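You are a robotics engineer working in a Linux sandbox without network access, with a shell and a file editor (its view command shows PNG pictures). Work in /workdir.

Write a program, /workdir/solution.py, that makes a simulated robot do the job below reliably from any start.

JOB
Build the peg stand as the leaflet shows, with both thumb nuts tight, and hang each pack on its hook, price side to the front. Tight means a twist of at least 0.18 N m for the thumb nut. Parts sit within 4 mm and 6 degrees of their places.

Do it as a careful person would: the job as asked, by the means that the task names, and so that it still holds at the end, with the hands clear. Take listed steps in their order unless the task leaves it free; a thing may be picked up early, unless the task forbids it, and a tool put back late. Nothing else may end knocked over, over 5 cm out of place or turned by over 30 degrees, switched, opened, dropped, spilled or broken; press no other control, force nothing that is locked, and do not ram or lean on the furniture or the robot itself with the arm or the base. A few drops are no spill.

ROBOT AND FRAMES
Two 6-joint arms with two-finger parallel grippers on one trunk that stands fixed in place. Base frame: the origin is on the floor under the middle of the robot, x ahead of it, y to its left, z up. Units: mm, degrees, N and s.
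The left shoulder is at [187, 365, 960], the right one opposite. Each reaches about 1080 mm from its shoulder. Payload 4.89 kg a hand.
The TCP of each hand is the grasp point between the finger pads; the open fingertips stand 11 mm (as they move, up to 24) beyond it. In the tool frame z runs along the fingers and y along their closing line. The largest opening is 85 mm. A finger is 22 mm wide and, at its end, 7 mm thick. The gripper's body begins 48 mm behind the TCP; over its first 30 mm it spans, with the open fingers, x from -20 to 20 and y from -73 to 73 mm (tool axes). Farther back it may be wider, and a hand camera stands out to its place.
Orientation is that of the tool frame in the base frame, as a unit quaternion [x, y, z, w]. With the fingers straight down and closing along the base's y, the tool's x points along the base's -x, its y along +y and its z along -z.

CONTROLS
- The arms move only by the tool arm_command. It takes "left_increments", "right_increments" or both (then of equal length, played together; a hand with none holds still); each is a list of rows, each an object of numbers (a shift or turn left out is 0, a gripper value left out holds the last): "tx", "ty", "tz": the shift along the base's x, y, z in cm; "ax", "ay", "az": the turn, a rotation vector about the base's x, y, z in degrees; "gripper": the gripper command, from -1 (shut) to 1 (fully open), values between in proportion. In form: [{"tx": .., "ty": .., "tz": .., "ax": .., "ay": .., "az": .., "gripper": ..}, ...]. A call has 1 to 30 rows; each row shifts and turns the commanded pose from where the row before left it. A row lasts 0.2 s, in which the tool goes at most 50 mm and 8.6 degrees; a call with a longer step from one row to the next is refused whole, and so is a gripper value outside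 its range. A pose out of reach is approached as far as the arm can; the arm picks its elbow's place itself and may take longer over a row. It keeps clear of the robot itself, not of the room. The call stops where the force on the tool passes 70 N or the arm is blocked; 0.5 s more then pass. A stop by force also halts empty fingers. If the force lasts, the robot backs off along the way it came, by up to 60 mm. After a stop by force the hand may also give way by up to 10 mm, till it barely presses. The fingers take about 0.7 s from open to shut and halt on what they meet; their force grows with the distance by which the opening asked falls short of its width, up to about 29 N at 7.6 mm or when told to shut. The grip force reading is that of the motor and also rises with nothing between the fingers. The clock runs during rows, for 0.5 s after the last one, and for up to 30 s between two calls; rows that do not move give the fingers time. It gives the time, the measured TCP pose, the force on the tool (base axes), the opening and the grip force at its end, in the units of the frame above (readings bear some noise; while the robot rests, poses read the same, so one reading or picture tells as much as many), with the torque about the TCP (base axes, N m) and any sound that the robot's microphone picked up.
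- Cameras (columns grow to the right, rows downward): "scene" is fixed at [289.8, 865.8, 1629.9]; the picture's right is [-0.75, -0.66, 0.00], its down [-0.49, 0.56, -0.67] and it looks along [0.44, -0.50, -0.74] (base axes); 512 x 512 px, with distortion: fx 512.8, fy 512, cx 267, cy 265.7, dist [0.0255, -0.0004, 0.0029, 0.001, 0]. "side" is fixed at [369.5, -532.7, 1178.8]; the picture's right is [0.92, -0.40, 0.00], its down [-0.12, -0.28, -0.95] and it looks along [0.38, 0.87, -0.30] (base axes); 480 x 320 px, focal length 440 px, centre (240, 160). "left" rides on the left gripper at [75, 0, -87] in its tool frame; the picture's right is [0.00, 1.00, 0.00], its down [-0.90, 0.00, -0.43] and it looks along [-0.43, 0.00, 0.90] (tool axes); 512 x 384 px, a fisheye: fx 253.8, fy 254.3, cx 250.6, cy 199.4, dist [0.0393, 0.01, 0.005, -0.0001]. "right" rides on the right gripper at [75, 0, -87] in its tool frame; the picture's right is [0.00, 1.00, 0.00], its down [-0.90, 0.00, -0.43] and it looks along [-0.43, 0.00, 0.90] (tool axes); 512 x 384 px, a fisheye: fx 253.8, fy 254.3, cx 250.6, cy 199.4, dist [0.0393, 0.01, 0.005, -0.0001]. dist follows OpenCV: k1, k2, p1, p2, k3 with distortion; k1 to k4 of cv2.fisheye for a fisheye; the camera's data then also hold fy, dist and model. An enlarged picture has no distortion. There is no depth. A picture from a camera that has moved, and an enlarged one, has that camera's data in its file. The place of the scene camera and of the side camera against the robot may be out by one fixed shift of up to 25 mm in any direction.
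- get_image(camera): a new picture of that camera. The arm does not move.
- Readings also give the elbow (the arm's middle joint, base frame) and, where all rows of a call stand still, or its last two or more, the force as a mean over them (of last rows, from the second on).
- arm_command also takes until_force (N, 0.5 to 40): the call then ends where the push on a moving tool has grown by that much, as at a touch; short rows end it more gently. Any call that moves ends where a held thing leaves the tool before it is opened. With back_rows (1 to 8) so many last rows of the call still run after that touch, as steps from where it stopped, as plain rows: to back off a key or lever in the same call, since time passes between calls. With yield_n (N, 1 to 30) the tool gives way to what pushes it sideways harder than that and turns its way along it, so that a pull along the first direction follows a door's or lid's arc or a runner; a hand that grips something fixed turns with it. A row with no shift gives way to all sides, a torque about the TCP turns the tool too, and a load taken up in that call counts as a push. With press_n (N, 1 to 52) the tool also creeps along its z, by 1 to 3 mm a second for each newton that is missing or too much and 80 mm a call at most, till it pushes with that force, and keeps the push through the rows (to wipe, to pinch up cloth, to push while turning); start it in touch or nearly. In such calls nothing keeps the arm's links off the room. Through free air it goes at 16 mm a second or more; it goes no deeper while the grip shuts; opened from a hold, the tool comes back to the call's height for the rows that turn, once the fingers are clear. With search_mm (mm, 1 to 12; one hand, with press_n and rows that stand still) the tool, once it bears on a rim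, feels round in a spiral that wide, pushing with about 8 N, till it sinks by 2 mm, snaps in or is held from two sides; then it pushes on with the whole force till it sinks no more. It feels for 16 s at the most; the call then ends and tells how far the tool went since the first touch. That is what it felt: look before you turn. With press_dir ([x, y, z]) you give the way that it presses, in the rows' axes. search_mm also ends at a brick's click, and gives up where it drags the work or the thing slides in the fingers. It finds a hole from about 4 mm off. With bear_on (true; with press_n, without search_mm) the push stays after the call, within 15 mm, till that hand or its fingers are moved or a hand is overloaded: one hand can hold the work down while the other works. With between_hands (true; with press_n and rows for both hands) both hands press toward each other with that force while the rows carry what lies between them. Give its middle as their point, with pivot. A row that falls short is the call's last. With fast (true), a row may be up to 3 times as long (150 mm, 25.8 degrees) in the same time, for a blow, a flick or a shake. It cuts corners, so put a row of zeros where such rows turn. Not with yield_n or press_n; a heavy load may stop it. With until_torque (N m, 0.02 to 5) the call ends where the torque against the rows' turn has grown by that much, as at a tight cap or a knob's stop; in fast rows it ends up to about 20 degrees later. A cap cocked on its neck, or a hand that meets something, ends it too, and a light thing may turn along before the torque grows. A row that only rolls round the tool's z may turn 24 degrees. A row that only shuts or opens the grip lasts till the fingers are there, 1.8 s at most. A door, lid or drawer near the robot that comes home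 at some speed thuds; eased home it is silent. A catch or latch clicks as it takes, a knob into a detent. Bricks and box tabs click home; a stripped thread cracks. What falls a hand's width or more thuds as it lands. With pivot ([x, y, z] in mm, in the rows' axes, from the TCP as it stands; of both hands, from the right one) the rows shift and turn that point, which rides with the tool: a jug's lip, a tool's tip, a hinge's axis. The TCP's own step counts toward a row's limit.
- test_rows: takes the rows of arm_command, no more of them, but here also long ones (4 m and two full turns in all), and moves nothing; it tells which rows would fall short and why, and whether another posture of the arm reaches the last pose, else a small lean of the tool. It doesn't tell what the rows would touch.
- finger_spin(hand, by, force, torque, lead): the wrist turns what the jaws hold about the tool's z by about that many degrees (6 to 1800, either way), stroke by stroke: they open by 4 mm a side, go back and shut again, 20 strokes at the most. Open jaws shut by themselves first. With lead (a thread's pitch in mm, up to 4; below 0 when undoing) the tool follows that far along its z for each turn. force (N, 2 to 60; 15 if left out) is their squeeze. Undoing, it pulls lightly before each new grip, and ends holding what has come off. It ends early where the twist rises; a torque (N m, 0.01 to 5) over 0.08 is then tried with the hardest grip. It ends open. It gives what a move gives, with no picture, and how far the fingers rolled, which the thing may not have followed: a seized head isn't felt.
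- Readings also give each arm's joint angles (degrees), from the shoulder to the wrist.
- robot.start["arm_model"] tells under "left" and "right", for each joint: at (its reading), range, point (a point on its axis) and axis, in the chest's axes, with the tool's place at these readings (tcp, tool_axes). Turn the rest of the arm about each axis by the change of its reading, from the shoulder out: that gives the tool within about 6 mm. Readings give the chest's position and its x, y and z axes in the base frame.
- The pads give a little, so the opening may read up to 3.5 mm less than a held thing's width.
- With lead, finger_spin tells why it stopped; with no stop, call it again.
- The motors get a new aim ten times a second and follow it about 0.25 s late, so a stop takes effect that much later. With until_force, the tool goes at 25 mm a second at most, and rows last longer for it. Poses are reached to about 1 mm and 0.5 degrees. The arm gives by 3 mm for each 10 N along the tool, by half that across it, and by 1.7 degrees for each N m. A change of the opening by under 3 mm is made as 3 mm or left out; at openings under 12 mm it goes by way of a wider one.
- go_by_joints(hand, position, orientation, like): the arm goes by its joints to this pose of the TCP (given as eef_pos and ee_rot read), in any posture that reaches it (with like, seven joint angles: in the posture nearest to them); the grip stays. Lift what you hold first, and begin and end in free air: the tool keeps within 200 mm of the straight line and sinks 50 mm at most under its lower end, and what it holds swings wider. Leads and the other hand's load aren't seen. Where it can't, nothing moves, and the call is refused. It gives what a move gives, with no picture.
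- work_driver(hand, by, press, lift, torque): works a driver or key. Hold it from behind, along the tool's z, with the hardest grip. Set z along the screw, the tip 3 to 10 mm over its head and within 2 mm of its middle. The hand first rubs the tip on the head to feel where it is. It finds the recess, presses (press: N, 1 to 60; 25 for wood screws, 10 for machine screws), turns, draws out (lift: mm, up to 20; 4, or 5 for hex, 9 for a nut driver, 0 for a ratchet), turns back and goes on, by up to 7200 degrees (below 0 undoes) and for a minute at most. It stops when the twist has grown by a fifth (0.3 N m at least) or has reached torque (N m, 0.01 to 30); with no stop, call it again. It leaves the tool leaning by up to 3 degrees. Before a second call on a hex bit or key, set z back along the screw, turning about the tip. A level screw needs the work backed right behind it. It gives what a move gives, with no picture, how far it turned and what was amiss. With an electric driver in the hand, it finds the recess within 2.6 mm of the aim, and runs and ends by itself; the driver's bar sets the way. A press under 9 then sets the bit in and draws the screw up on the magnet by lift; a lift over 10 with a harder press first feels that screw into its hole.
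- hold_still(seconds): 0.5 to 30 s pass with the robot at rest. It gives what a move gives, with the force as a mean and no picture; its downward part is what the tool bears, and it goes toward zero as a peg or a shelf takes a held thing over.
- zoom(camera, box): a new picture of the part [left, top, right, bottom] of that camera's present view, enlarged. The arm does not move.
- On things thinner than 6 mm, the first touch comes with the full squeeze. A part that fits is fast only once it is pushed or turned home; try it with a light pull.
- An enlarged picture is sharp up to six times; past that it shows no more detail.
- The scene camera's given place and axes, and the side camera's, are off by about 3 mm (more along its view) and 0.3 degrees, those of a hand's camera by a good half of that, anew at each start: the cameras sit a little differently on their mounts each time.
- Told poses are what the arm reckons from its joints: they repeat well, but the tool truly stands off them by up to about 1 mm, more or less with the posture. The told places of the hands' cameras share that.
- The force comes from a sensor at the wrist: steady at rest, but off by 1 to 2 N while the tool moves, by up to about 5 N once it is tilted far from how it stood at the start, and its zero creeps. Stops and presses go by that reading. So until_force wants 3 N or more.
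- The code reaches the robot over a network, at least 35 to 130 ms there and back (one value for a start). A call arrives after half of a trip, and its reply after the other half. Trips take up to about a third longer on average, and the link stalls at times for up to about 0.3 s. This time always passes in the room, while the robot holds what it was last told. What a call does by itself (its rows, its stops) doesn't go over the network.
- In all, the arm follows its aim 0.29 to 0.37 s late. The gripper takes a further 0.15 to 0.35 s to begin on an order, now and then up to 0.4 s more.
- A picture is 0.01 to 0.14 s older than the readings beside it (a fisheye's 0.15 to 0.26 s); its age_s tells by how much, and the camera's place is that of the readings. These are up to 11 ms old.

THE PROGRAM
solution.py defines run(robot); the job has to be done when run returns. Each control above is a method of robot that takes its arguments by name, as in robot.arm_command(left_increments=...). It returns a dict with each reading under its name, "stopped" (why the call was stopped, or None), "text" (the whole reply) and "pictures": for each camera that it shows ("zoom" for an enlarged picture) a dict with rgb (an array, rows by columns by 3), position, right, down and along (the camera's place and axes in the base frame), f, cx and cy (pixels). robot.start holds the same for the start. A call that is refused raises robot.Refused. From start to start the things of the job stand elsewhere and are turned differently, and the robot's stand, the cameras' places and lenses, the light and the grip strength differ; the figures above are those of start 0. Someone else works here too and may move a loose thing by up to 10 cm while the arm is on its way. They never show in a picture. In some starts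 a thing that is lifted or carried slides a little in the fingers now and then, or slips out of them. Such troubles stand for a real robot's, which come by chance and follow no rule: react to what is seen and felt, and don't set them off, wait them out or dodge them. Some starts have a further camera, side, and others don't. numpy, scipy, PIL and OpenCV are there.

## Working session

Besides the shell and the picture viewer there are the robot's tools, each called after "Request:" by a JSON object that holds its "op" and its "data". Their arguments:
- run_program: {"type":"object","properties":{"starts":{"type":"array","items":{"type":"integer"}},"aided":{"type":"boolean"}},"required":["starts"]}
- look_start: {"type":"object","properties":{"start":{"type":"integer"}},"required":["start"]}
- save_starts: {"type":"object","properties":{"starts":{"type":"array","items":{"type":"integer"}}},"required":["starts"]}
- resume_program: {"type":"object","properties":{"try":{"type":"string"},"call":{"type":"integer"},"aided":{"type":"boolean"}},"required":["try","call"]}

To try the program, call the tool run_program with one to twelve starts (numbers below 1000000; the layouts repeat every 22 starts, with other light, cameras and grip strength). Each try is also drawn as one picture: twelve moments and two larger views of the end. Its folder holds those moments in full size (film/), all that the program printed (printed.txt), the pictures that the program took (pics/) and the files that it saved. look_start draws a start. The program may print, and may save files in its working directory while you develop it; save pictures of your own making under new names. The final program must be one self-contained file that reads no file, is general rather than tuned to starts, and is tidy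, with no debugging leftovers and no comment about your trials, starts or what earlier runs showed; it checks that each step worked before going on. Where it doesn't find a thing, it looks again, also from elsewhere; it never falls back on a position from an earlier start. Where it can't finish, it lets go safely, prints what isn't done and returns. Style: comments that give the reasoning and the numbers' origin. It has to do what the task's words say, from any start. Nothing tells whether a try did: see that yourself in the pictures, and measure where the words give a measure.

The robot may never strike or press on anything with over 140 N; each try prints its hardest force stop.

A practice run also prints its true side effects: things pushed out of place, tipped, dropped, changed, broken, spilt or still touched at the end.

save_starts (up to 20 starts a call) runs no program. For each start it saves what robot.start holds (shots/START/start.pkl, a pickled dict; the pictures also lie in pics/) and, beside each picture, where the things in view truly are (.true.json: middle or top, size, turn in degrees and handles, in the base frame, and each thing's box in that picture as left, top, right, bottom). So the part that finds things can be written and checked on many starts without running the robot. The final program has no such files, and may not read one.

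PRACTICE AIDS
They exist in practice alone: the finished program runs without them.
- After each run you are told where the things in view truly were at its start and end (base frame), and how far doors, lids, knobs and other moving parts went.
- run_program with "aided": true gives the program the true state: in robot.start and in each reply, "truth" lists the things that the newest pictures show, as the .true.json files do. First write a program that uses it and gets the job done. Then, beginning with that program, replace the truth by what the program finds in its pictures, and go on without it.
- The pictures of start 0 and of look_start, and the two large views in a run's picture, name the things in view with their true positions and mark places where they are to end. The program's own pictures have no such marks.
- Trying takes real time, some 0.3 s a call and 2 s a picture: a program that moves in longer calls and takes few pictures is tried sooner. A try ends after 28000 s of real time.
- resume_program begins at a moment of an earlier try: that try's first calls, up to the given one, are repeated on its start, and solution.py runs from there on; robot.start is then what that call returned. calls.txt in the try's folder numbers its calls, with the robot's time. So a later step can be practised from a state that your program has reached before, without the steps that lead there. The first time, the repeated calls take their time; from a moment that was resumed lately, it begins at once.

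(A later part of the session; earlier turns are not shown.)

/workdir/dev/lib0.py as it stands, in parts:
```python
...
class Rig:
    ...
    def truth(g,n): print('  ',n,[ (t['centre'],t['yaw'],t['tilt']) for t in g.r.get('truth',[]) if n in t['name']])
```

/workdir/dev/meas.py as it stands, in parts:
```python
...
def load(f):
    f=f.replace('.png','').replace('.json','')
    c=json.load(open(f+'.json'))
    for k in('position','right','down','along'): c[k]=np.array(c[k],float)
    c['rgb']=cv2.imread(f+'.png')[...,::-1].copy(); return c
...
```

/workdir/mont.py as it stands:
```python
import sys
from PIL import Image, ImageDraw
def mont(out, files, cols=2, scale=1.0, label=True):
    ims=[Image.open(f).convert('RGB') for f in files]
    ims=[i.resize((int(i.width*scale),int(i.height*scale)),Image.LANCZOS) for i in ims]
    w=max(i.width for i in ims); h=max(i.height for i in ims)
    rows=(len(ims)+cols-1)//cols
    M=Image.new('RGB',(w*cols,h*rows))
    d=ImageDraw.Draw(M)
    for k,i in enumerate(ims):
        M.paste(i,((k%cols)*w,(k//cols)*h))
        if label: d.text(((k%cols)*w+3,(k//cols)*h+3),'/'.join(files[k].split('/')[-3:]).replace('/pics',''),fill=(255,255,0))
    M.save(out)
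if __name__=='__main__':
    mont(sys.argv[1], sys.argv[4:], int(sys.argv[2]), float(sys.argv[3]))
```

```bash
cd /workdir && cat src/40_arm.py dev/exp.py dev/build.sh
```

```text
# ----------------------------------------------------------------------------------------------
# The arms.
# ----------------------------------------------------------------------------------------------

DOWN = frame((0, 0, 0), -Z, Y)      # fingers down, closing along y, camera toward the robot
CAMERA = frame((75, 0, -87), (-0.4312, 0, 0.9023), -X)      # in the tool's frame
FULL_OPENING = 85.0


class Trouble(Exception):
    """A step did not go as planned."""


class Link:
    """The connection to the robot, with its newest readings."""

    def __init__(self, robot):
        self.robot, self.readings = robot, dict(robot.start)

    def call(self, control, **arguments):
        try:
            reply = getattr(self.robot, control)(**arguments)
        except self.robot.Refused as refusal:
            raise Trouble(f"{control} was refused: {refusal}") from refusal
        self.readings.update(reply)
        return reply


class Chain:
    """The kinematics of one arm, from the robot's own arm model."""

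    def __init__(self, model, chest):
        self.used = np.flatnonzero(np.linalg.norm(model["axis"], axis=1))
        self.zero, self.limits, self.points, self.axes = (
            np.array(model[key], float)[self.used] for key in ("at", "range", "point", "axis"))
        self.chest = chest
        self.tool = frame(model["tcp"], model["tool_axes"][2], np.array(model["tool_axes"][1]))
        # Stay 3 degrees off the joints' stops, and keep the elbow bent: near a straight elbow
        # the model's error of up to 6 mm would decide whether a pose is in reach.
        self.limits += (3, -3)
        self.limits[2, 0] = 16

    def forward(self, joints):
        """The tool's pose, and a point and the direction of each joint's axis."""
        pose, points, axes = self.chest, [], []
        for point, axis, angle in zip(self.points, self.axes, joints - self.zero):
            points.append(apply(pose, point))
            axes.append(pose[:3, :3] @ axis)
            step = turn(axis, angle)
            step[:3, 3] = point - step[:3, :3] @ point
            pose = pose @ step
        return pose @ self.tool, np.array(points), np.array(axes)

    def solve(self, goal, joints):
        """The joint angles nearest to the given ones that reach the goal, or None."""
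        for _ in range(25):
            pose, points, axes = self.forward(joints)
            miss = np.r_[place(goal) - place(pose), 300 * np.radians(rotation_between(pose, goal))]
            if np.linalg.norm(miss) < 1:
                return joints
            effect = np.vstack([np.cross(axes, place(pose) - points).T, 300 * axes.T])
            step = np.degrees(np.linalg.solve(effect.T @ effect + 100 * np.eye(6), effect.T @ miss))
            joints = joints + step * min(1, 25 / np.abs(step).max())
        return None

    def allows(self, joints):
        return (joints is not None and (joints >= self.limits[:, 0]).all()
                and (joints <= self.limits[:, 1]).all())

    def spine(self, joints):
        """Points along the middle of the forearm and the wrist."""
        points = self.forward(joints)[1]
        return np.vstack([np.linspace(points[2], points[3], 9), points[4]])


class Arm:
    def __init__(self, link, side):
        self.link, self.side = link, side
        chest = link.readings["chest axes"]
        self.chain = Chain(link.readings["arm_model"][side],
                           frame(link.readings["chest position"], chest[2], np.array(chest[1])))
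        self.mount = Mount()
        self.load = None        # the held Body, with its pose in the tool's frame
        self.lens = None
        self.other = None
        self.resync()

    # -- readings

    def reading(self, name):
        return np.array(self.link.readings[f"{self.side}_{name}"], float)

    @property
    def pose(self):
        pose = shift(self.reading("eef_pos"))
        pose[:3, :3] = Rotation.from_quat(self.reading("ee_rot")).as_matrix()
        return pose

    @property
    def joints(self):
        return self.reading("joint angles")[self.chain.used]

    @property
    def opening(self):
        return float(self.reading("width"))

    @property
    def hand(self):
        return Body(hand_shape(self.opening), self.pose)

    # -- moving

    def resync(self):
        self.aim, self.samples = self.pose, 1

    def track(self):
        """Rows add to the commanded pose, which the joints follow only to within a dead band of
        about 0.5 mm. The sum of all rows, drawn toward the mean reading, tells it best."""
        self.samples = min(self.samples + 1, 8)
        self.aim = (shift((place(self.pose) - place(self.aim)) / self.samples + place(self.aim))
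                    @ turn(rotation_between(self.aim, self.pose) / self.samples)
                    @ shift(-place(self.aim)) @ self.aim)

    def line(self, start, end, step, joints):
        """Poses along a straight move and their joint angles, or None if it is out of reach.

        The roll about the tool's z goes whichever way round the last joint allows.
        """
        lean = np.cross(axis_of(start, 2), axis_of(end, 2))
        lean *= angle_between(axis_of(start, 2), axis_of(end, 2)) / max(np.linalg.norm(lean), 1e-9)
        roll = heading((inverse(turn(lean) @ start) @ end)[:3, 0])
        for roll in (roll, roll - np.copysign(360, roll)):
            # A row may turn by 8.6 degrees; 8 leaves room for the rounding.
            count = int(np.ceil(max(distance(start, end) / step,
                                    np.hypot(np.linalg.norm(lean), roll) / 8, 1e-3)))
            poses, postures = [], [joints]
            for share in np.arange(1, count + 1) / count:
                poses.append(turn(lean, share) @ start @ turn(Z, share * roll))
                poses[-1][:3, 3] = place(start) + share * (place(end) - place(start))
                postures.append(self.chain.solve(poses[-1], postures[-1]))
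                if postures[-1] is None:
                    return None
            if self.chain.allows(postures[-1]):
                return poses, postures[1:]
            if self.chain.allows(postures[-1] * (1, 1, 1, 1, 1, 0)) is False:
                break
        return None

    def path(self, stops, step, start=None, joints=None):
        poses = [self.aim if start is None else start]
        postures = [self.joints if joints is None else joints]
        for stop in stops:
            line = self.line(poses[-1], stop, step, postures[-1])
            if line is None:
                return None
            poses, postures = poses + line[0], postures + line[1]
        return poses, postures

    def send(self, rows, **options):
        return self.link.call("arm_command", **{f"{self.side}_increments": rows}, **options)

    def rows(self, stops, step):
        path = self.path(stops, step)
        if path is None:
            raise Trouble("a pose is out of the arm's reach")
        return [dict(zip(("tx", "ty", "tz", "ax", "ay", "az"),
                         map(float, np.r_[(place(b) - place(a)) / 10, rotation_between(a, b)])))
                for a, b in itertools.pairwise(path[0])]

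    def move(self, *stops, step=45.0, opening=None):
        """Go through the stops in free air, step mm a row, and let the arm come to rest: it
        follows 0.4 s late, and a picture may be another 0.26 s old."""
        rows = self.rows(stops, step) + [{}] * 3
        if opening is not None:
            rows[0] = dict(rows[0], gripper=self.command_for(opening))
        for first in range(0, len(rows), 30):
            reply = self.send(rows[first:first + 30])
            if reply["stopped"]:
                self.resync()
                raise Trouble(f"a move {reply['stopped']}")
        if distance(self.pose, stops[-1]) > 5:
            self.resync()
            raise Trouble("a move fell short")
        self.aim = stops[-1]
        self.track()

    def feel(self, *stops, force, step=4.0):
        """Go slowly through the stops till the tool pushes with this force; tell if it did."""
        start = self.aim
        rows = self.rows(stops, step)
        for first in range(0, len(rows), 30):
            reply = self.send(rows[first:first + 30], until_force=force)
            if reply["stopped"]:
                break
        if not reply["stopped"]:
            self.aim = stops[-1]
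            return False
        if len(stops) > 1 or "as much as was asked" not in reply["stopped"]:
            self.resync()
        else:       # the commanded pose stays on the line, as far along as the tool got
            way = unit(place(stops[0]) - place(start))
            self.aim = shift(way * np.dot(place(self.pose) - place(start), way)) @ start
        return True

    @staticmethod
    def command_for(opening):
        return float(np.clip(2 * opening / FULL_OPENING - 1, -1, 1))

    def grip(self, opening):
        self.send([{"gripper": self.command_for(opening)}])
        return self.opening

    # -- keeping clear

    def clearance(self, poses, postures, obstacles, opening, limit):
        """The least gap, up to limit, that the hand, its load and the forearm leave."""
        skin = hand_shape(opening).skin
        if self.load is not None:
            skin = np.vstack([skin, apply(self.load.pose, self.load.shape.skin)])
        points = np.vstack([apply(pose, skin) for pose in poses])
        spine = np.vstack([self.chain.spine(joints) for joints in postures])
        for body in obstacles:      # the forearm and the wrist are some 55 mm in radius
            limit = min(body.gap(points, limit), body.gap(spine, limit + 55) - 55)
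        return limit

    def room_at(self, poses, obstacles, opening, limit=15.0):
        """The clearance along a move that begins at the first pose; -inf if it is out of reach."""
        joints = self.chain.solve(poses[0], self.joints)
        if joints is not None:
            joints[-1] = (joints[-1] + 180) % 360 - 180
        path = self.path(poses[1:], 8, poses[0], joints) if self.chain.allows(joints) else None
        return -np.inf if path is None else self.clearance(*path, obstacles, opening, limit)

    def travel(self, goal, obstacles, opening=None):
        """Go to the goal by the shortest clear route: straight, or up, across and down, with
        the high corners drawn toward the robot where the reach or an overhang asks for that."""
        widest = max(self.opening, opening or 0)
        needed = min(self.room_at([pose], obstacles, widest, 20) for pose in (self.aim, goal))
        if needed == -np.inf:
            raise Trouble("a pose is out of the arm's reach")
        ends = (self.aim, goal)
        top = max(pose[2, 3] for pose in ends)
        routes = [[goal]] + [
            [shift(-back, 0, top + rise - pose[2, 3]) @ pose for back, pose in zip(backs, ends)]
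            + [goal] for rise in (0, 40, 80, 130, 180, 240)
            for backs in itertools.product((0, 50, 110, 190), repeat=2)]
        routes.sort(key=lambda stops: sum(map(distance, [self.aim] + stops, stops)))
        for stops in routes:
            if any(self.room_at([stop], obstacles, widest, 20) < needed - 1 for stop in stops):
                continue
            path = self.path(stops, 15)
            if path and self.clearance(*path, obstacles, widest, 20) >= needed - 1:
                return self.move(*stops, opening=opening)
        raise Trouble("there is no clear way for the arm")

    # -- looking

    def view(self, picture):
        return View(picture, self.mount, [self.hand, self.other.hand])

    def look_wide(self):
        self.lens = self.link.call("get_image", camera=self.side)["pictures"][self.side]
        return self.view(self.lens)

    def look(self, point, radius):
        """An enlarged picture of what lies within radius of the point."""
        if self.lens is None:
            self.look_wide()
        wide = View(self.lens, self.mount)
        wide.told = self.pose @ CAMERA
        # Enlarging by more than six times shows no more detail.
        half = np.clip(radius / wide.pixel_size(point), wide.size[0] / 12, wide.size[1] / 2 - 1)
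        middle = np.clip(wide.project(point), half, wide.size - half)
        reply = self.link.call("zoom", camera=self.side,
                               box=[int(v) for v in (*(middle - half), *(middle + half))])
        return self.view(reply["pictures"]["zoom"])
def run(robot):
    import json
    link=Link(robot); L,R=Arm(link,'left'),Arm(link,'right'); L.other,R.other=R,L
    A=np.array
    R.move(shift(480,-330,1110)@DOWN)
    L.move(shift(0,0,1110-L.pose[2,3])@L.pose, shift(775,370,1110)@DOWN)
    foot=spot_foot(L.look_wide()); print(place(foot.pose).round(1),foot.support)
    json.dump(link.readings['truth'],open('truth.json','w'))
    for dx,dy in ((-85,0),(-85,260),(-230,260),(-230,0),(-230,-260),(-85,-260)):
        L.move(foot.pose@shift(dx,dy,360)@turn(Y,-15*(dx<-100))@DOWN); L.look(foot.at(-65,dy,0),215)
    L.move(foot.pose@shift(0,0,300)@turn(Y,-40)@DOWN); L.look(foot.at(230,0,90),280)
    lf=[t for t in link.readings['truth'] if 'leaf' in t['name'] or 'sheet' in t['name']]; print([t['name'] for t in link.readings['truth']] if not lf else (lf[0]['centre'],lf[0]['yaw']))
    if lf:
        c=A(lf[0]['centre']); L.look(apply(shift(c)@turn(Z,lf[0]['yaw']+90),(-55,-20,-65)),90)
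#!/bin/bash
# build.sh final | dev [extra files]
cd /workdir
if [ "$1" = final ]; then cat src/*.py > solution.py; else shift; cat src/*.py "$@" > solution.py; fi
python3 -m py_compile solution.py && rm -rf __pycache__
```

```bash
cd /workdir && cat src/50_finding.py dev/tools.py
```

```text
# ----------------------------------------------------------------------------------------------
# Finding the parts among everything else on the table.
# ----------------------------------------------------------------------------------------------

def spot_foot(view):
    """The foot in a wide picture, or None: a light plate whose known size tells its distance."""
    grey = cv2.GaussianBlur(cv2.cvtColor(view.rgb, cv2.COLOR_RGB2GRAY), (0, 0), 1.0)
    eye, found = place(view.pose), []
    for level in np.percentile(grey, range(35, 96, 6)):
        # The opening parts the plate from a rail that touches it.
        light = cv2.morphologyEx((grey > level).astype(np.uint8), cv2.MORPH_OPEN, np.ones((9, 9)))
        for outline in cv2.findContours(light, cv2.RETR_LIST, cv2.CHAIN_APPROX_NONE)[0]:
            flat = view.on_plane(outline[:, 0].astype(float), eye - 400 * Z)[:, :2]
            middle, sides, angle = cv2.minAreaRect(flat.astype(np.float32))
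            if (min(sides) < 60 or not 2.0 < max(sides) / min(sides) < 2.7
                    or cv2.contourArea(flat.astype(np.float32)) < 0.8 * np.prod(sides)):
                continue
            middle = eye + (np.r_[middle, eye[2] - 400] - eye) * 300 / max(sides)
            if any(np.linalg.norm(middle - other.middle) < 25 and other.support > 0.6
                   for other in found):
                continue
            for yaw in angle + 90 * (sides[0] > sides[1]) + np.array([0, 180]):
                pose = shift(middle) @ turn(Z, yaw) @ shift(37.5, 0, -PLATE_TOP)
                found.append(Body(FOOT, pose, (10, 10, 15, 0, 0, 2)))
                fit([view], found[-1:], reach=5)
    return max((foot for foot in found if foot.support > 0.4), key=lambda foot: foot.support,
               default=None)


# Colours as hue, spread of hue, and least and most colourfulness. Measured: the posts show 12
# degrees and 1.3, the packs 28 and 1.45, 102 and 0.7, -148 and 0.9; the wooden holders 38 and 0.8
# and the board 33 and 0.38.
RED, BROWN = (9, 12, 0.6, 9), (33, 15, 0.22, 0.6)
GREY, STEEL = (0, 180, 0, 0.25), (0, 180, 0, 0.55)      # steel mirrors the board
PACK_COLOURS = {"orange": (27, 8, 1.0, 9), "green": (102, 30, 0.35, 9), "blue": (-148, 25, 0.45, 9)}


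def grid(*axes):
    return np.array(list(itertools.product(*axes)), float)


class Kind:
    """What to look for: a shape, its colour, and the ways in which it may rest on the board.

    rests: pairs of a pose over the board and that pose's slack. anchor: a point inside the part
    that shows its colour from all sides. symmetry: the turn after which it looks the same.
    paint: points that have the colour; they lie inside a part that is all of one colour, or else
    on its surface, as do the plain ones. twins: turns that change little but the paint.
    """

    def __init__(self, name, shape, colour, rests, anchor, symmetry, paint, plain=(), twins=()):
        self.name, self.shape, self.colour, self.rests = name, shape, colour, rests
        self.anchor, self.symmetry, self.twins = anchor, symmetry, [np.eye(4), *twins]
        self.spots = np.vstack([paint, np.reshape(plain, (-1, 3))])
        self.painted = np.arange(len(self.spots)) < len(paint)

    def likeness(self, views, body, others=()):
        """The share of the visible spots that look as they should."""
        agree, others = [[False]], others if self.painted.all() else [body, *others]
        for view in views:
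            shown, pixels = view.pixels_of(apply(body.pose, self.spots), others)
            agree.append(view.mask(self.colour)[pixels] == self.painted[shown])
        return np.concatenate(agree).mean()


UPRIGHT = (3, 3, 4, 0.2, 0.2, 3)
POSTS = Kind("post", POST, RED, [(np.eye(4), (3, 3, 3, 1, 1, 3))], (0, 0, 110), 90,
             grid((-5, 5), (-5, 5), range(60, 171, 10)))
RAILS = Kind("rail", RAIL, GREY, [(np.eye(4), UPRIGHT)], (0, 37, 18), 180,
             grid([0], range(-110, 111, 10), (10, 15)))
NUTS = Kind("thumb nut", NUT, GREY, [(np.eye(4), UPRIGHT)], (0, 0, 14), 1,
            grid(range(-8, 9, 4), range(-8, 9, 4), [NUT_TOP]))
# The hooks come on a bar that is 40 mm high.
HOOKS = Kind("hook", HOOK, STEEL, [(shift(0, 0, 40), (3, 3, 3, 0.5, 1.5, 3))], (TAB_X, 0, 0), 360,
             np.vstack([grid([TAB_X], (-6, 0, 6), (-6, 0, 6)), grid(range(-60, -9, 5), [0], [PRONG_Z])]))


def pack_kind(name):
    """The price side is coloured all over but for its window; of the back, only the header is."""
    middle = shift(0, 0, (CARD_TOP + CARD_BOTTOM) / 2)
    rests = [(shift(0, 0, -CARD_BOTTOM), (3, 3, 3, 1, 4, 3)),
             (shift(0, 0, 11) @ turn(Y, 90), (6, 3, 3, 3, 8, 4))]
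    paint = np.vstack([grid((-1, 1), (-22, -16, -10, 10, 16, 22), (-2, 3, 8)),
                       grid([-1], (-25, 25), range(-90, -10, 10))])
    plain = np.vstack([grid([1], (-25, 25), range(-90, -10, 10)),
                       grid((-11, 11), (-8, 0, 8), (-66, -58, -50))])
    return Kind(f"{name} pack", PACK, PACK_COLOURS[name], rests, (0, 15, 3), 360, paint, plain,
                [middle @ turn(axis, 180) @ inverse(middle) for axis in (X, Y, Z)])


PACKS = {name: pack_kind(name) for name in PACK_COLOURS}


def seed_pixels(view, colour, on_board):
    """Every third pixel of the colour, on the brown board or anywhere."""
    mask = view.mask(colour)
    if colour in (GREY, STEEL):     # so are table and floor, but they don't stand out
        contrast = cv2.absdiff(cv2.blur(view.rgb, (3, 3)), cv2.medianBlur(view.rgb, 71))
        mask = mask & (cv2.dilate(contrast.max(axis=2), np.ones((5, 5))) > 12)
    board = cv2.findNonZero(cv2.erode(view.mask(BROWN).astype(np.uint8), np.ones((15, 15))))
    if on_board and board is not None:
        hull = cv2.fillConvexPoly(np.zeros(mask.shape, np.uint8), cv2.convexHull(board), 1)
        mask = mask & (hull > 0)
    return 3.0 * np.argwhere(mask[::3, ::3])[:, ::-1]


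def leads(view, kind, floor, known, on_board):
    """Likely poses of the kind in one picture, each with a score: its anchor is tried at all
    seed pixels that no known body explains."""
    pixels = seed_pixels(view, kind.colour, on_board)
    if len(pixels):
        pixels = pixels[~view.hidden(view.on_plane(pixels, floor * Z), known, 3)]
    for rest, slack in kind.rests if len(pixels) else ():
        anchor, skin = apply(rest, kind.anchor), apply(rest, kind.shape.skin)
        seeds = view.on_plane(pixels, (floor + anchor[2]) * Z)
        # From one turn to the next, the part's ends move by about 5 mm.
        yaws = np.arange(0, kind.symmetry, np.degrees(5 / np.hypot(*(skin - anchor).T[:2]).max()))
        # The taller the part, the faster its outline changes from place to place.
        cells = np.unique(seeds[:, :2] // (6000 / skin[:, 2].max()), axis=0, return_inverse=True)[1]
        for cell in range(cells.max() + 1):
            spots = seeds[cells.ravel() == cell]
            middle = spots.mean(axis=0)
            poses = [shift(middle) @ turn(Z, yaw) @ shift(-anchor) @ rest for yaw in yaws]
            scores = np.array([match([view], Body(kind.shape, pose), spots - middle, 3)
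                               for pose in poses])
            while scores.max() > 0.12:
                which, where = np.unravel_index(scores.argmax(), scores.shape)
                yield scores.max(), Body(kind.shape, shift(spots[where] - middle) @ poses[which],
                                         slack)
                scores[:, np.linalg.norm(spots - spots[where], axis=1) < 25] = 0


def hunt(views, kind, count, floor, known, on_board=True):
    """Up to count parts of the kind in these pictures, apart from the known bodies."""
    found, tried = [], []
    ranked = sorted((lead for view in views for lead in leads(view, kind, floor, known, on_board)),
                    key=lambda lead: -lead[0])[:150]
    ranked = [(search(views, body, 6, others=known, steps=4), body) for _, body in ranked]
    for score, body in sorted(ranked, key=lambda lead: -lead[0]):
        if len(tried) == 3 * count + 5:
            break
        if any(np.linalg.norm(body.middle - other) < 4 for other in tried):
            continue
        tried.append(body.middle)
        fit(views, [body], others=known, reach=8)
        likeness, twin = max(((kind.likeness(views, Body(kind.shape, body.pose @ twin), known), twin)
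                              for twin in kind.twins), key=lambda pair: pair[0])
        body = Body(kind.shape, body.pose @ twin, body.slack)
        fit(views, [body], others=known, reach=6)
        body.lead, body.likeness = score, likeness
        if body.support > 0.3 and likeness > 0.6:
            found.append(body)
    best = []
    for body in sorted(found, key=lambda body: -body.support * body.likeness):
        if all(np.linalg.norm(body.middle - other.middle) > 15 for other in (*best, *known)):
            best.append(body)
    return best[:count]


# In the leaflet's print the packs' colours are duller.
PRINTED = {"orange": (20, 12, 0.25, 9), "green": (115, 40, 0.13, 9), "blue": (-140, 25, 0.25, 9)}


def printed_masks(view):
    """Where light paper bears each of the packs' colours."""
    paper = np.percentile(view.rgb.reshape(-1, 3), 70, axis=0)
    light = cv2.blur(view.rgb[..., 1], (61, 61)) > 0.5 * paper[1]
    return {name: (colour_mask(view.rgb * paper.mean() / paper, colour) & light).astype(np.float32)
            for name, colour in PRINTED.items()}


def green_prints(masks):
    """The boxes (left, top, width, height) of the green patches, the largest first. Nothing in
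    the leaflet is green but the one pack."""
    joined = cv2.morphologyEx(masks["green"].astype(np.uint8), cv2.MORPH_CLOSE, np.ones((5, 5)))
    boxes = cv2.connectedComponentsWithStats(joined)[2][1:]
    return [found[:4] for found in sorted(boxes, key=lambda found: -found[4])[:3] if found[4] > 8]


def read_order(view, to_the_left):
    """The packs' colours from left to right in an enlarged part of the leaflet, or None.

    The three are drawn alike, evenly spaced in a row, and closer together than they are wide
    twice over; that tells them from the parts list and from the posts, which are orange too.
    """
    masks, scores = printed_masks(view), {}
    for left, top, width, height in green_prints(masks):
        if not 25 < width < 80:
            continue
        pattern = np.pad(masks["green"][top:top + height, left:left + width], 4)
        alike = {name: cv2.matchTemplate(np.pad(mask, 400), pattern, cv2.TM_CCOEFF_NORMED)
                 for name, mask in masks.items()}
        pitches = np.mgrid[-2 * width:2 * width, -2 * width:2 * width].reshape(2, -1).T
        lengths = np.linalg.norm(pitches, axis=1)
        pitches = pitches[(0.9 * width < lengths) & (lengths < 2 * width)
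                          & (pitches @ unit(to_the_left) < -0.6 * lengths)]
        for order in itertools.permutations(masks):
            spots = {name: (left + 396, top + 396) + (slot - order.index("green")) * pitches
                     for slot, name in enumerate(order)}
            score = np.min([alike[name][v, u] for name, spot in spots.items()
                            for u, v in [spot.T]], axis=0).max()
            scores[order] = max(score, scores.get(order, 0))
    ranked = sorted(scores, key=scores.get, reverse=True)
    print([(o,round(float(scores[o]),2)) for o in ranked[:2]])
    return ranked[0] if ranked and scores[ranked[0]] > max(0.45, scores[ranked[1]] + 0.15) else None
import json,glob,sys,os
_src=''.join(open(f).read() for f in sorted(glob.glob('/workdir/src/*.py')))
exec(compile(_src,'src','exec'),globals())
np.set_printoptions(precision=2,suppress=True,linewidth=170)
def loadpic(f):
    f=f.replace('.png','').replace('.json','')
    c=json.load(open(f+'.json')); c['rgb']=cv2.imread(f+'.png')[...,::-1].copy(); return c
MOUNT_T=frame((75,0,-87),(-0.4312,0,0.9023),np.array([-0.9023,0,-0.4312]))
def loadview(f,mount=None,opening=None):
    v=View(loadpic(f),mount or Mount()); v.name=f
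    v.tool=v.told@inverse(MOUNT_T)
    if opening is not None: v.blockers=[Body(hand_shape(opening),v.tool)]
    return v
def overlay(v,bodies,k=1.5,gamma=0.65,others=()):
    im=cv2.resize((255*(v.rgb/255.)**gamma).astype(np.uint8),None,fx=k,fy=k,interpolation=cv2.INTER_CUBIC)
    for b in bodies:
        loc,n=v.edges(b,[o for o in (*bodies,*others) if o is not b],6)
        for p in v.project(apply(b.pose,loc)):
            cv2.circle(im,tuple(np.round(((p+.5)*k-.5)*16).astype(int)),12,(0,255,0),-1,cv2.LINE_AA,4)
    return im
def sheet(ims,out,cols=3):
    h=max(i.shape[0] for i in ims);w=max(i.shape[1] for i in ims); rows=-(-len(ims)//cols)
    M=np.zeros((h*rows,w*cols,3),np.uint8)
    for k,i in enumerate(ims): M[k//cols*h:k//cols*h+i.shape[0],k%cols*w:k%cols*w+i.shape[1]]=i
    cv2.imwrite(out,M[...,::-1])
def show(p): return f"{place(p)} r{Rotation.from_matrix(p[:3,:3]).as_rotvec(degrees=True)}"
def calib010(s):
    fs=sorted(glob.glob(f'/workdir/runs/010_start{s}/pics/*_zoom.png'))
    m=Mount(); V=[loadview(f,m,85) for f in fs[3:16]]
    foot=Body(FOOT,shift(860,370,749),(2,2,2,.2,.2,1)); fit(V,[foot],[m],reach=14)
    return m,foot,fs
def wire(v,body,im,k=1,col=(255,255,0)):
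    for so in body.shape.solids:
        c=np.array(list(itertools.product((-1,1),repeat=3)))
        for i in range(8):
            for j in range(i):
                if np.abs(c[i]-c[j]).sum()==2:
                    pts=apply(body.pose@so.pose,np.linspace(c[i],c[j],8)*so.half)
                    if (apply(inverse(v.pose),pts)[:,2]<5).any(): continue
                    p=((v.project(pts)+.5)*k-.5)
                    cv2.polylines(im,[np.round(p*16).astype(np.int32)],False,col,1,cv2.LINE_AA,4)
    return im
def survey011(s):
    fs=sorted(glob.glob(f'/workdir/runs/011_start{s}/pics/*_zoom.png')); m=Mount()
    V=[loadview(f,m,85) for f in fs]
    T=json.load(open(f'/workdir/runs/011_start{s}/truth.json'))
    return m,V,T
def setgrey(m,V):
    sh,px=V[0].pixels_of(apply(shift(860,370,749),grid(range(-50,10,5),range(-100,101,10),[6])))
    g=np.median(V[0].rgb[px],axis=0); m.grey=g/g.mean()
```

View /workdir/start0/pics/000_scene.png

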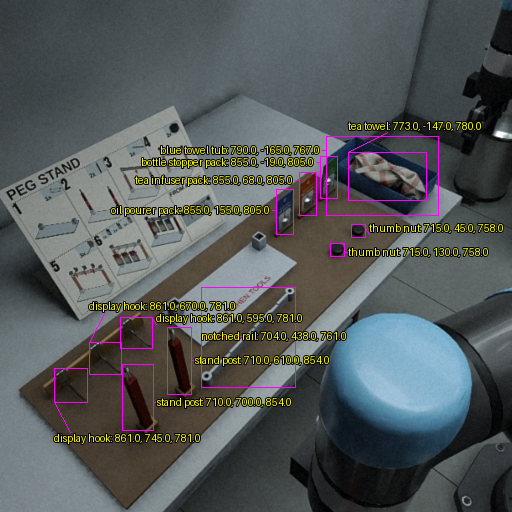

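```bash
cd /workdir && ls runs runs/011_start1 runs/011_start1/pics && cat runs/011_start1/calls.txt && python3 -c "
import json
for t in json.load(open('runs/011_start1/truth.json')): print(t)
"; cat dev/t6.py dev/t8.py dev/t2.py; ls shots/1 shots/1/pics
```

```text
runs:
002_start0
003_start1
003_start6
004_start0
005_start4
006_start4
007_start4
008_start4
009_start4
010_start0
010_start1
010_start6
011_start1
011_start10
011_start2
011_start3
011_start5
011_start6
011_start7
011_start9

runs/011_start1:
calls.txt
film
film.png
pics
printed.txt
solution.py
truth.json

runs/011_start1/pics:
000_left.json
000_left.png
000_right.json
000_right.png
000_scene.json
000_scene.png
000_side.json
000_side.png
004_left.json
004_left.png
006_zoom.json
006_zoom.png
008_zoom.json
008_zoom.png
011_zoom.json
011_zoom.png
013_zoom.json
013_zoom.png
016_zoom.json
016_zoom.png
018_zoom.json
018_zoom.png
020_zoom.json
020_zoom.png
021_zoom.json
021_zoom.png
1 2.7 s arm_command
2 5.8 s arm_command
3 5.9 s get_image
4 7.5 s arm_command
5 7.6 s zoom
6 10.1 s arm_command
7 10.1 s zoom
8 12.2 s arm_command
9 12.3 s zoom
10 14.8 s arm_command
11 14.8 s zoom
12 17.4 s arm_command
13 17.4 s zoom
14 19.5 s arm_command
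15 19.6 s zoom
16 22.3 s arm_command
17 22.3 s zoom
18 22.4 s zoom
{'name': 'stand post', 'centre': [710.0, 700.0, 854.0], 'size': [16.0, 16.0, 211.0], 'yaw': -90.0, 'tilt': 0, 'foot_top_z': [749.0, 960.0]}
{'name': 'stand post', 'centre': [710.0, 610.0, 854.0], 'size': [16.0, 16.0, 211.0], 'yaw': -90.0, 'tilt': 0, 'foot_top_z': [749.0, 960.0]}
{'name': 'notched rail', 'centre': [697.0, 372.0, 761.0], 'size': [279.0, 19.0, 25.0], 'yaw': 81.0, 'tilt': 0, 'foot_top_z': [749.0, 774.0]}
{'name': 'display hook', 'centre': [861.0, 745.0, 781.0], 'size': [20.0, 79.0, 38.0], 'yaw': -90.0, 'tilt': 1, 'foot_top_z': [761.0, 801.0]}
{'name': 'tea infuser pack', 'centre': [858.0, 68.0, 805.0], 'size': [56.0, 22.0, 112.0], 'yaw': -90.0, 'tilt': 3, 'foot_top_z': [748.0, 861.0]}
{'name': 'display hook', 'centre': [861.0, 670.0, 781.0], 'size': [20.0, 79.0, 38.0], 'yaw': -90.0, 'tilt': 1, 'foot_top_z': [761.0, 801.0]}
{'name': 'bottle stopper pack', 'centre': [899.0, -22.0, 760.0], 'size': [56.0, 22.0, 112.0], 'yaw': -90.0, 'tilt': 92, 'foot_top_z': [747.0, 774.0]}
{'name': 'display hook', 'centre': [861.0, 595.0, 781.0], 'size': [20.0, 79.0, 38.0], 'yaw': -90.0, 'tilt': 1, 'foot_top_z': [761.0, 801.0]}
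{'name': 'oil pourer pack', 'centre': [897.0, 162.0, 763.0], 'size': [56.0, 22.0, 112.0], 'yaw': 91.0, 'tilt': 104, 'foot_top_z': [739.0, 787.0]}
{'name': 'thumb nut', 'centre': [707.0, 150.0, 758.0], 'size': [30.0, 30.0, 18.0], 'yaw': 17.0, 'tilt': 0, 'foot_top_z': [749.0, 767.0]}
{'name': 'thumb nut', 'centre': [715.0, 45.0, 758.0], 'size': [30.0, 30.0, 18.0], 'yaw': -90.0, 'tilt': 0, 'foot_top_z': [749.0, 767.0]}
{'name': 'stand foot', 'centre': [823.0, 370.0, 769.0], 'size': [300.0, 125.0, 41.0], 'yaw': -90.0, 'tilt': 0, 'foot_top_z': [749.0, 790.0]}
{'name': 'brown work board', 'centre': [795.0, 370.0, 764.0], 'size': [880.0, 320.0, 49.0], 'yaw': -90.0, 'tilt': 0, 'foot_top_z': [740.0, 789.0]}
{'name': 'peg stand leaflet', 'centre': [1108.0, 427.0, 873.0], 'size': [420.0, 193.0, 265.0], 'yaw': -101.0, 'tilt': 0, 'foot_top_z': [740.0, 1005.0]}
exec(open('/workdir/dev/tools.py').read())
import time
A=np.array
for s in map(int,sys.argv[1:]):
    m,V,T=survey011(s); V=V[:6]
    foot=Body(FOOT,shift(860,370,749),(3,3,3,.1,.1,1)); fit(V,[foot],[m],reach=6)
    sh,px=V[0].pixels_of(apply(foot.pose,grid(range(-50,10,5),range(-100,101,10),[6])))
    g=np.median(V[0].rgb[px],axis=0); m.grey=g/g.mean()
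    known=[foot]; print('start',s,place(foot.pose))
    for kind,n in ((POSTS,2),*((k,1) for k in PACKS.values()),(RAILS,1),(NUTS,2),(HOOKS,3)):
        t=time.time(); got=hunt(V,kind,n+1,foot.pose[2,3],known)
        out=[]
        for b in got:
            tr=min((x for x in T if 'centre' in x and kind.name.split()[-1] in x['name']),key=lambda x:np.linalg.norm(b.middle-x['centre']))
            out.append(f"e{np.linalg.norm(b.middle-tr['centre']):.0f} l{b.lead:.2f} s{b.support:.2f} k{b.likeness:.2f}")
        print(f'  {kind.name} {time.time()-t:.1f}s',' | '.join(out[:n]),'  EXTRA',out[n:])
        known+=got[:n]
    sheet([overlay(v,known,1) for v in V],f'v/s{s}.png')
exec(open('/workdir/dev/tools.py').read())
for s in (1,2,3,5,6,7,9,10):
    m,V,T=survey011(s)
    print(s,[list(map(int,b)) for b in green_prints(printed_masks(V[6]))],[list(map(int,b)) for b in green_prints(printed_masks(V[7]))])
    v=V[7]; p=v.on_plane(v.size/2,820*Z)[0]
    read_order(v,v.project(p+Y)-v.project(p))
exec(open('/workdir/dev/tools.py').read())
import time
for s in (0,1,6):
    P=f'runs/010_start{s}/pics/'
    fs=sorted(glob.glob(P+'*_zoom.png'))
    sock=fs[3:16]
    for name,idx in (('all',range(13)),('4 low+1',(0,3,4,5,6)),('low+tilt',(3,5,6,8,9,10)),('5',(0,3,5,8,9)),('3',(0,3,5))):
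        m=Mount(); V=[loadview(f,m,85) for f in sock]
        foot=Body(FOOT,shift(860,370,749),(2,2,2,.2,.2,1))
        t=time.time()
        fit([V[i] for i in idx],[foot],[m],reach=14)
        print(s,name,'mount',show(m.pose),'foot',show(foot.pose),'%.2f'%foot.support,'%.1fs'%(time.time()-t))
        if name=='all':
            # per-view residual (in-plane shift of the foot, mm)
            for v in V:
                b=Body(FOOT,foot.pose,(2,2,0,0,0,0)); fit([v],[b],reach=5)
                print('    ',(place(b.pose)-place(foot.pose))[:2],'%.2f'%b.support,end='')
            print()
            if s==0: sheet([overlay(V[i],[foot],1) for i in (0,3,5,8,10,12)],'v/a.png')
shots/1:
pics
start.pkl

shots/1/pics:
000_left.json
000_left.png
000_left.true.json
000_right.json
000_right.png
000_right.true.json
000_scene.json
000_scene.png
000_scene.true.json
000_side.json
000_side.png
000_side.true.json
```

```bash
cd /workdir && python3 mont.py v/a.png 2 1.6 runs/011_start3/pics/020_zoom.png runs/011_start3/pics/021_zoom.png; ls runs/011_start3/pics | tail -6; ls v | head -50
```

```text
018_zoom.json
018_zoom.png
021_zoom.json
021_zoom.png
022_zoom.json
022_zoom.png
a.png
b.png
c.png
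s1.png
s10.png
s2.png
s3.png
s5.png
s6.png
s7.png
s9.pngTraceback (most recent call last):
  File "/workdir/mont.py", line 15, in <module>
    mont(sys.argv[1], sys.argv[4:], int(sys.argv[2]), float(sys.argv[3]))
    ~~~~^^^^^^^^^^^^^^^^^^^^^^^^^^^^^^^^^^^^^^^^^^^^^^^^^^^^^^^^^^^^^^^^^
  File "/workdir/mont.py", line 4, in mont
    ims=[Image.open(f).convert('RGB') for f in files]
         ~~~~~~~~~~^^^
    fp = builtins.open(filename, "rb")
FileNotFoundError: [Errno 2] No such file or directory: 'runs/011_start3/pics/020_zoom.png'
```

View /workdir/v/a.png

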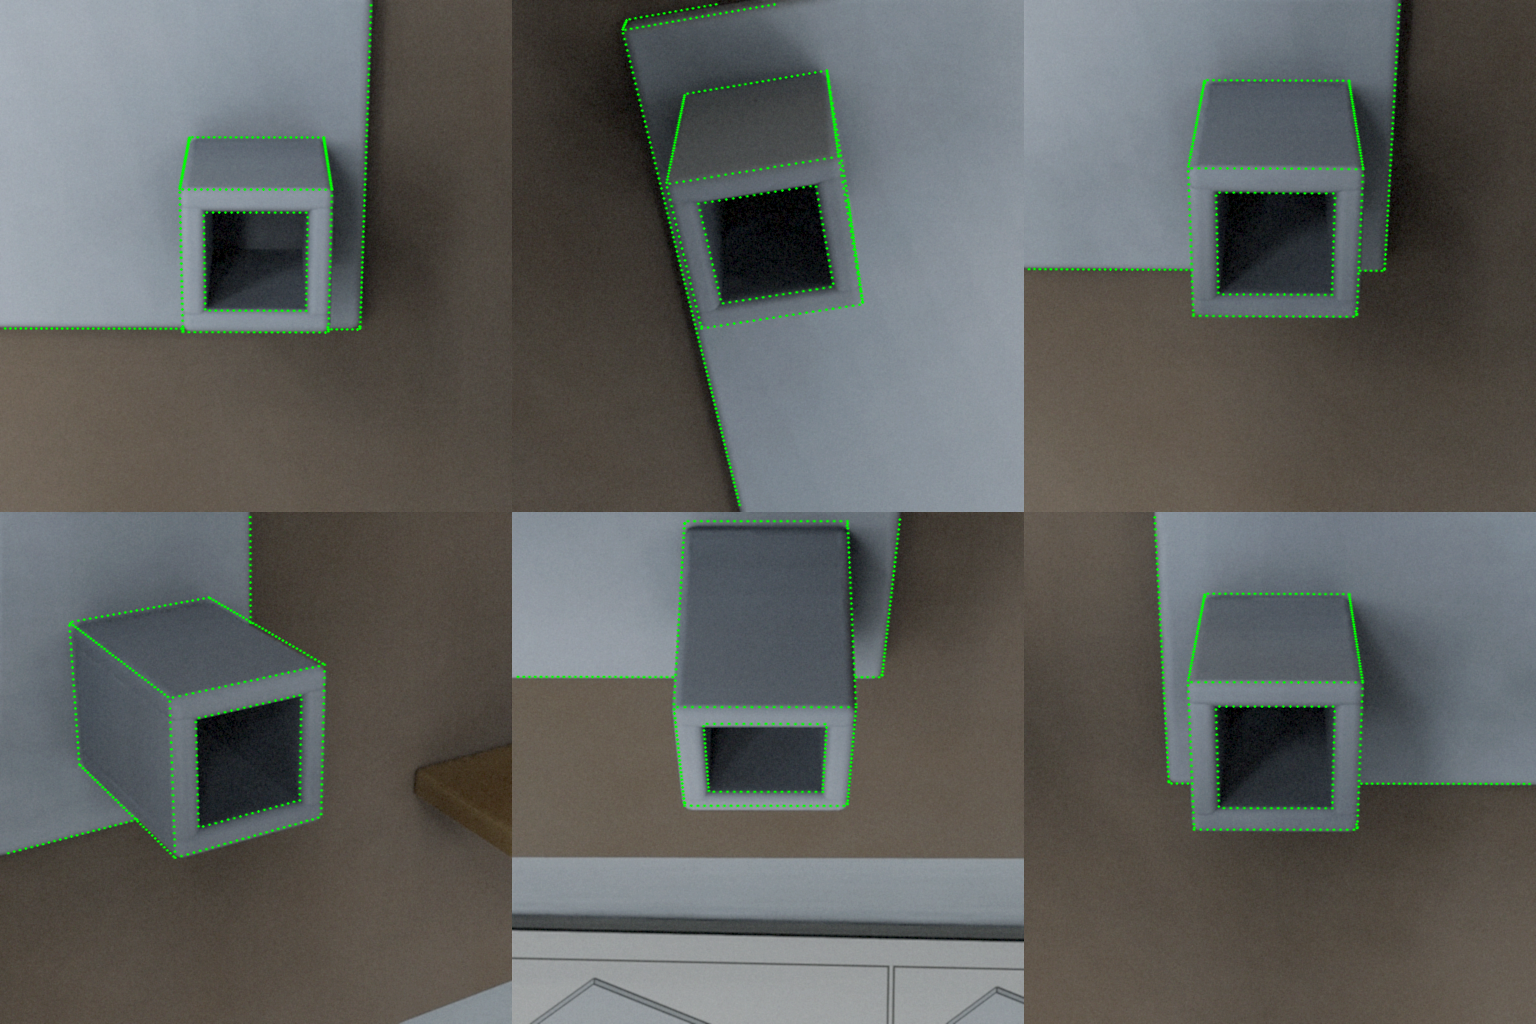

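```bash
cd /workdir && python3 mont.py v/a.png 2 1.6 runs/011_start3/pics/021_zoom.png runs/011_start3/pics/022_zoom.png
```

```text
(no output)
```

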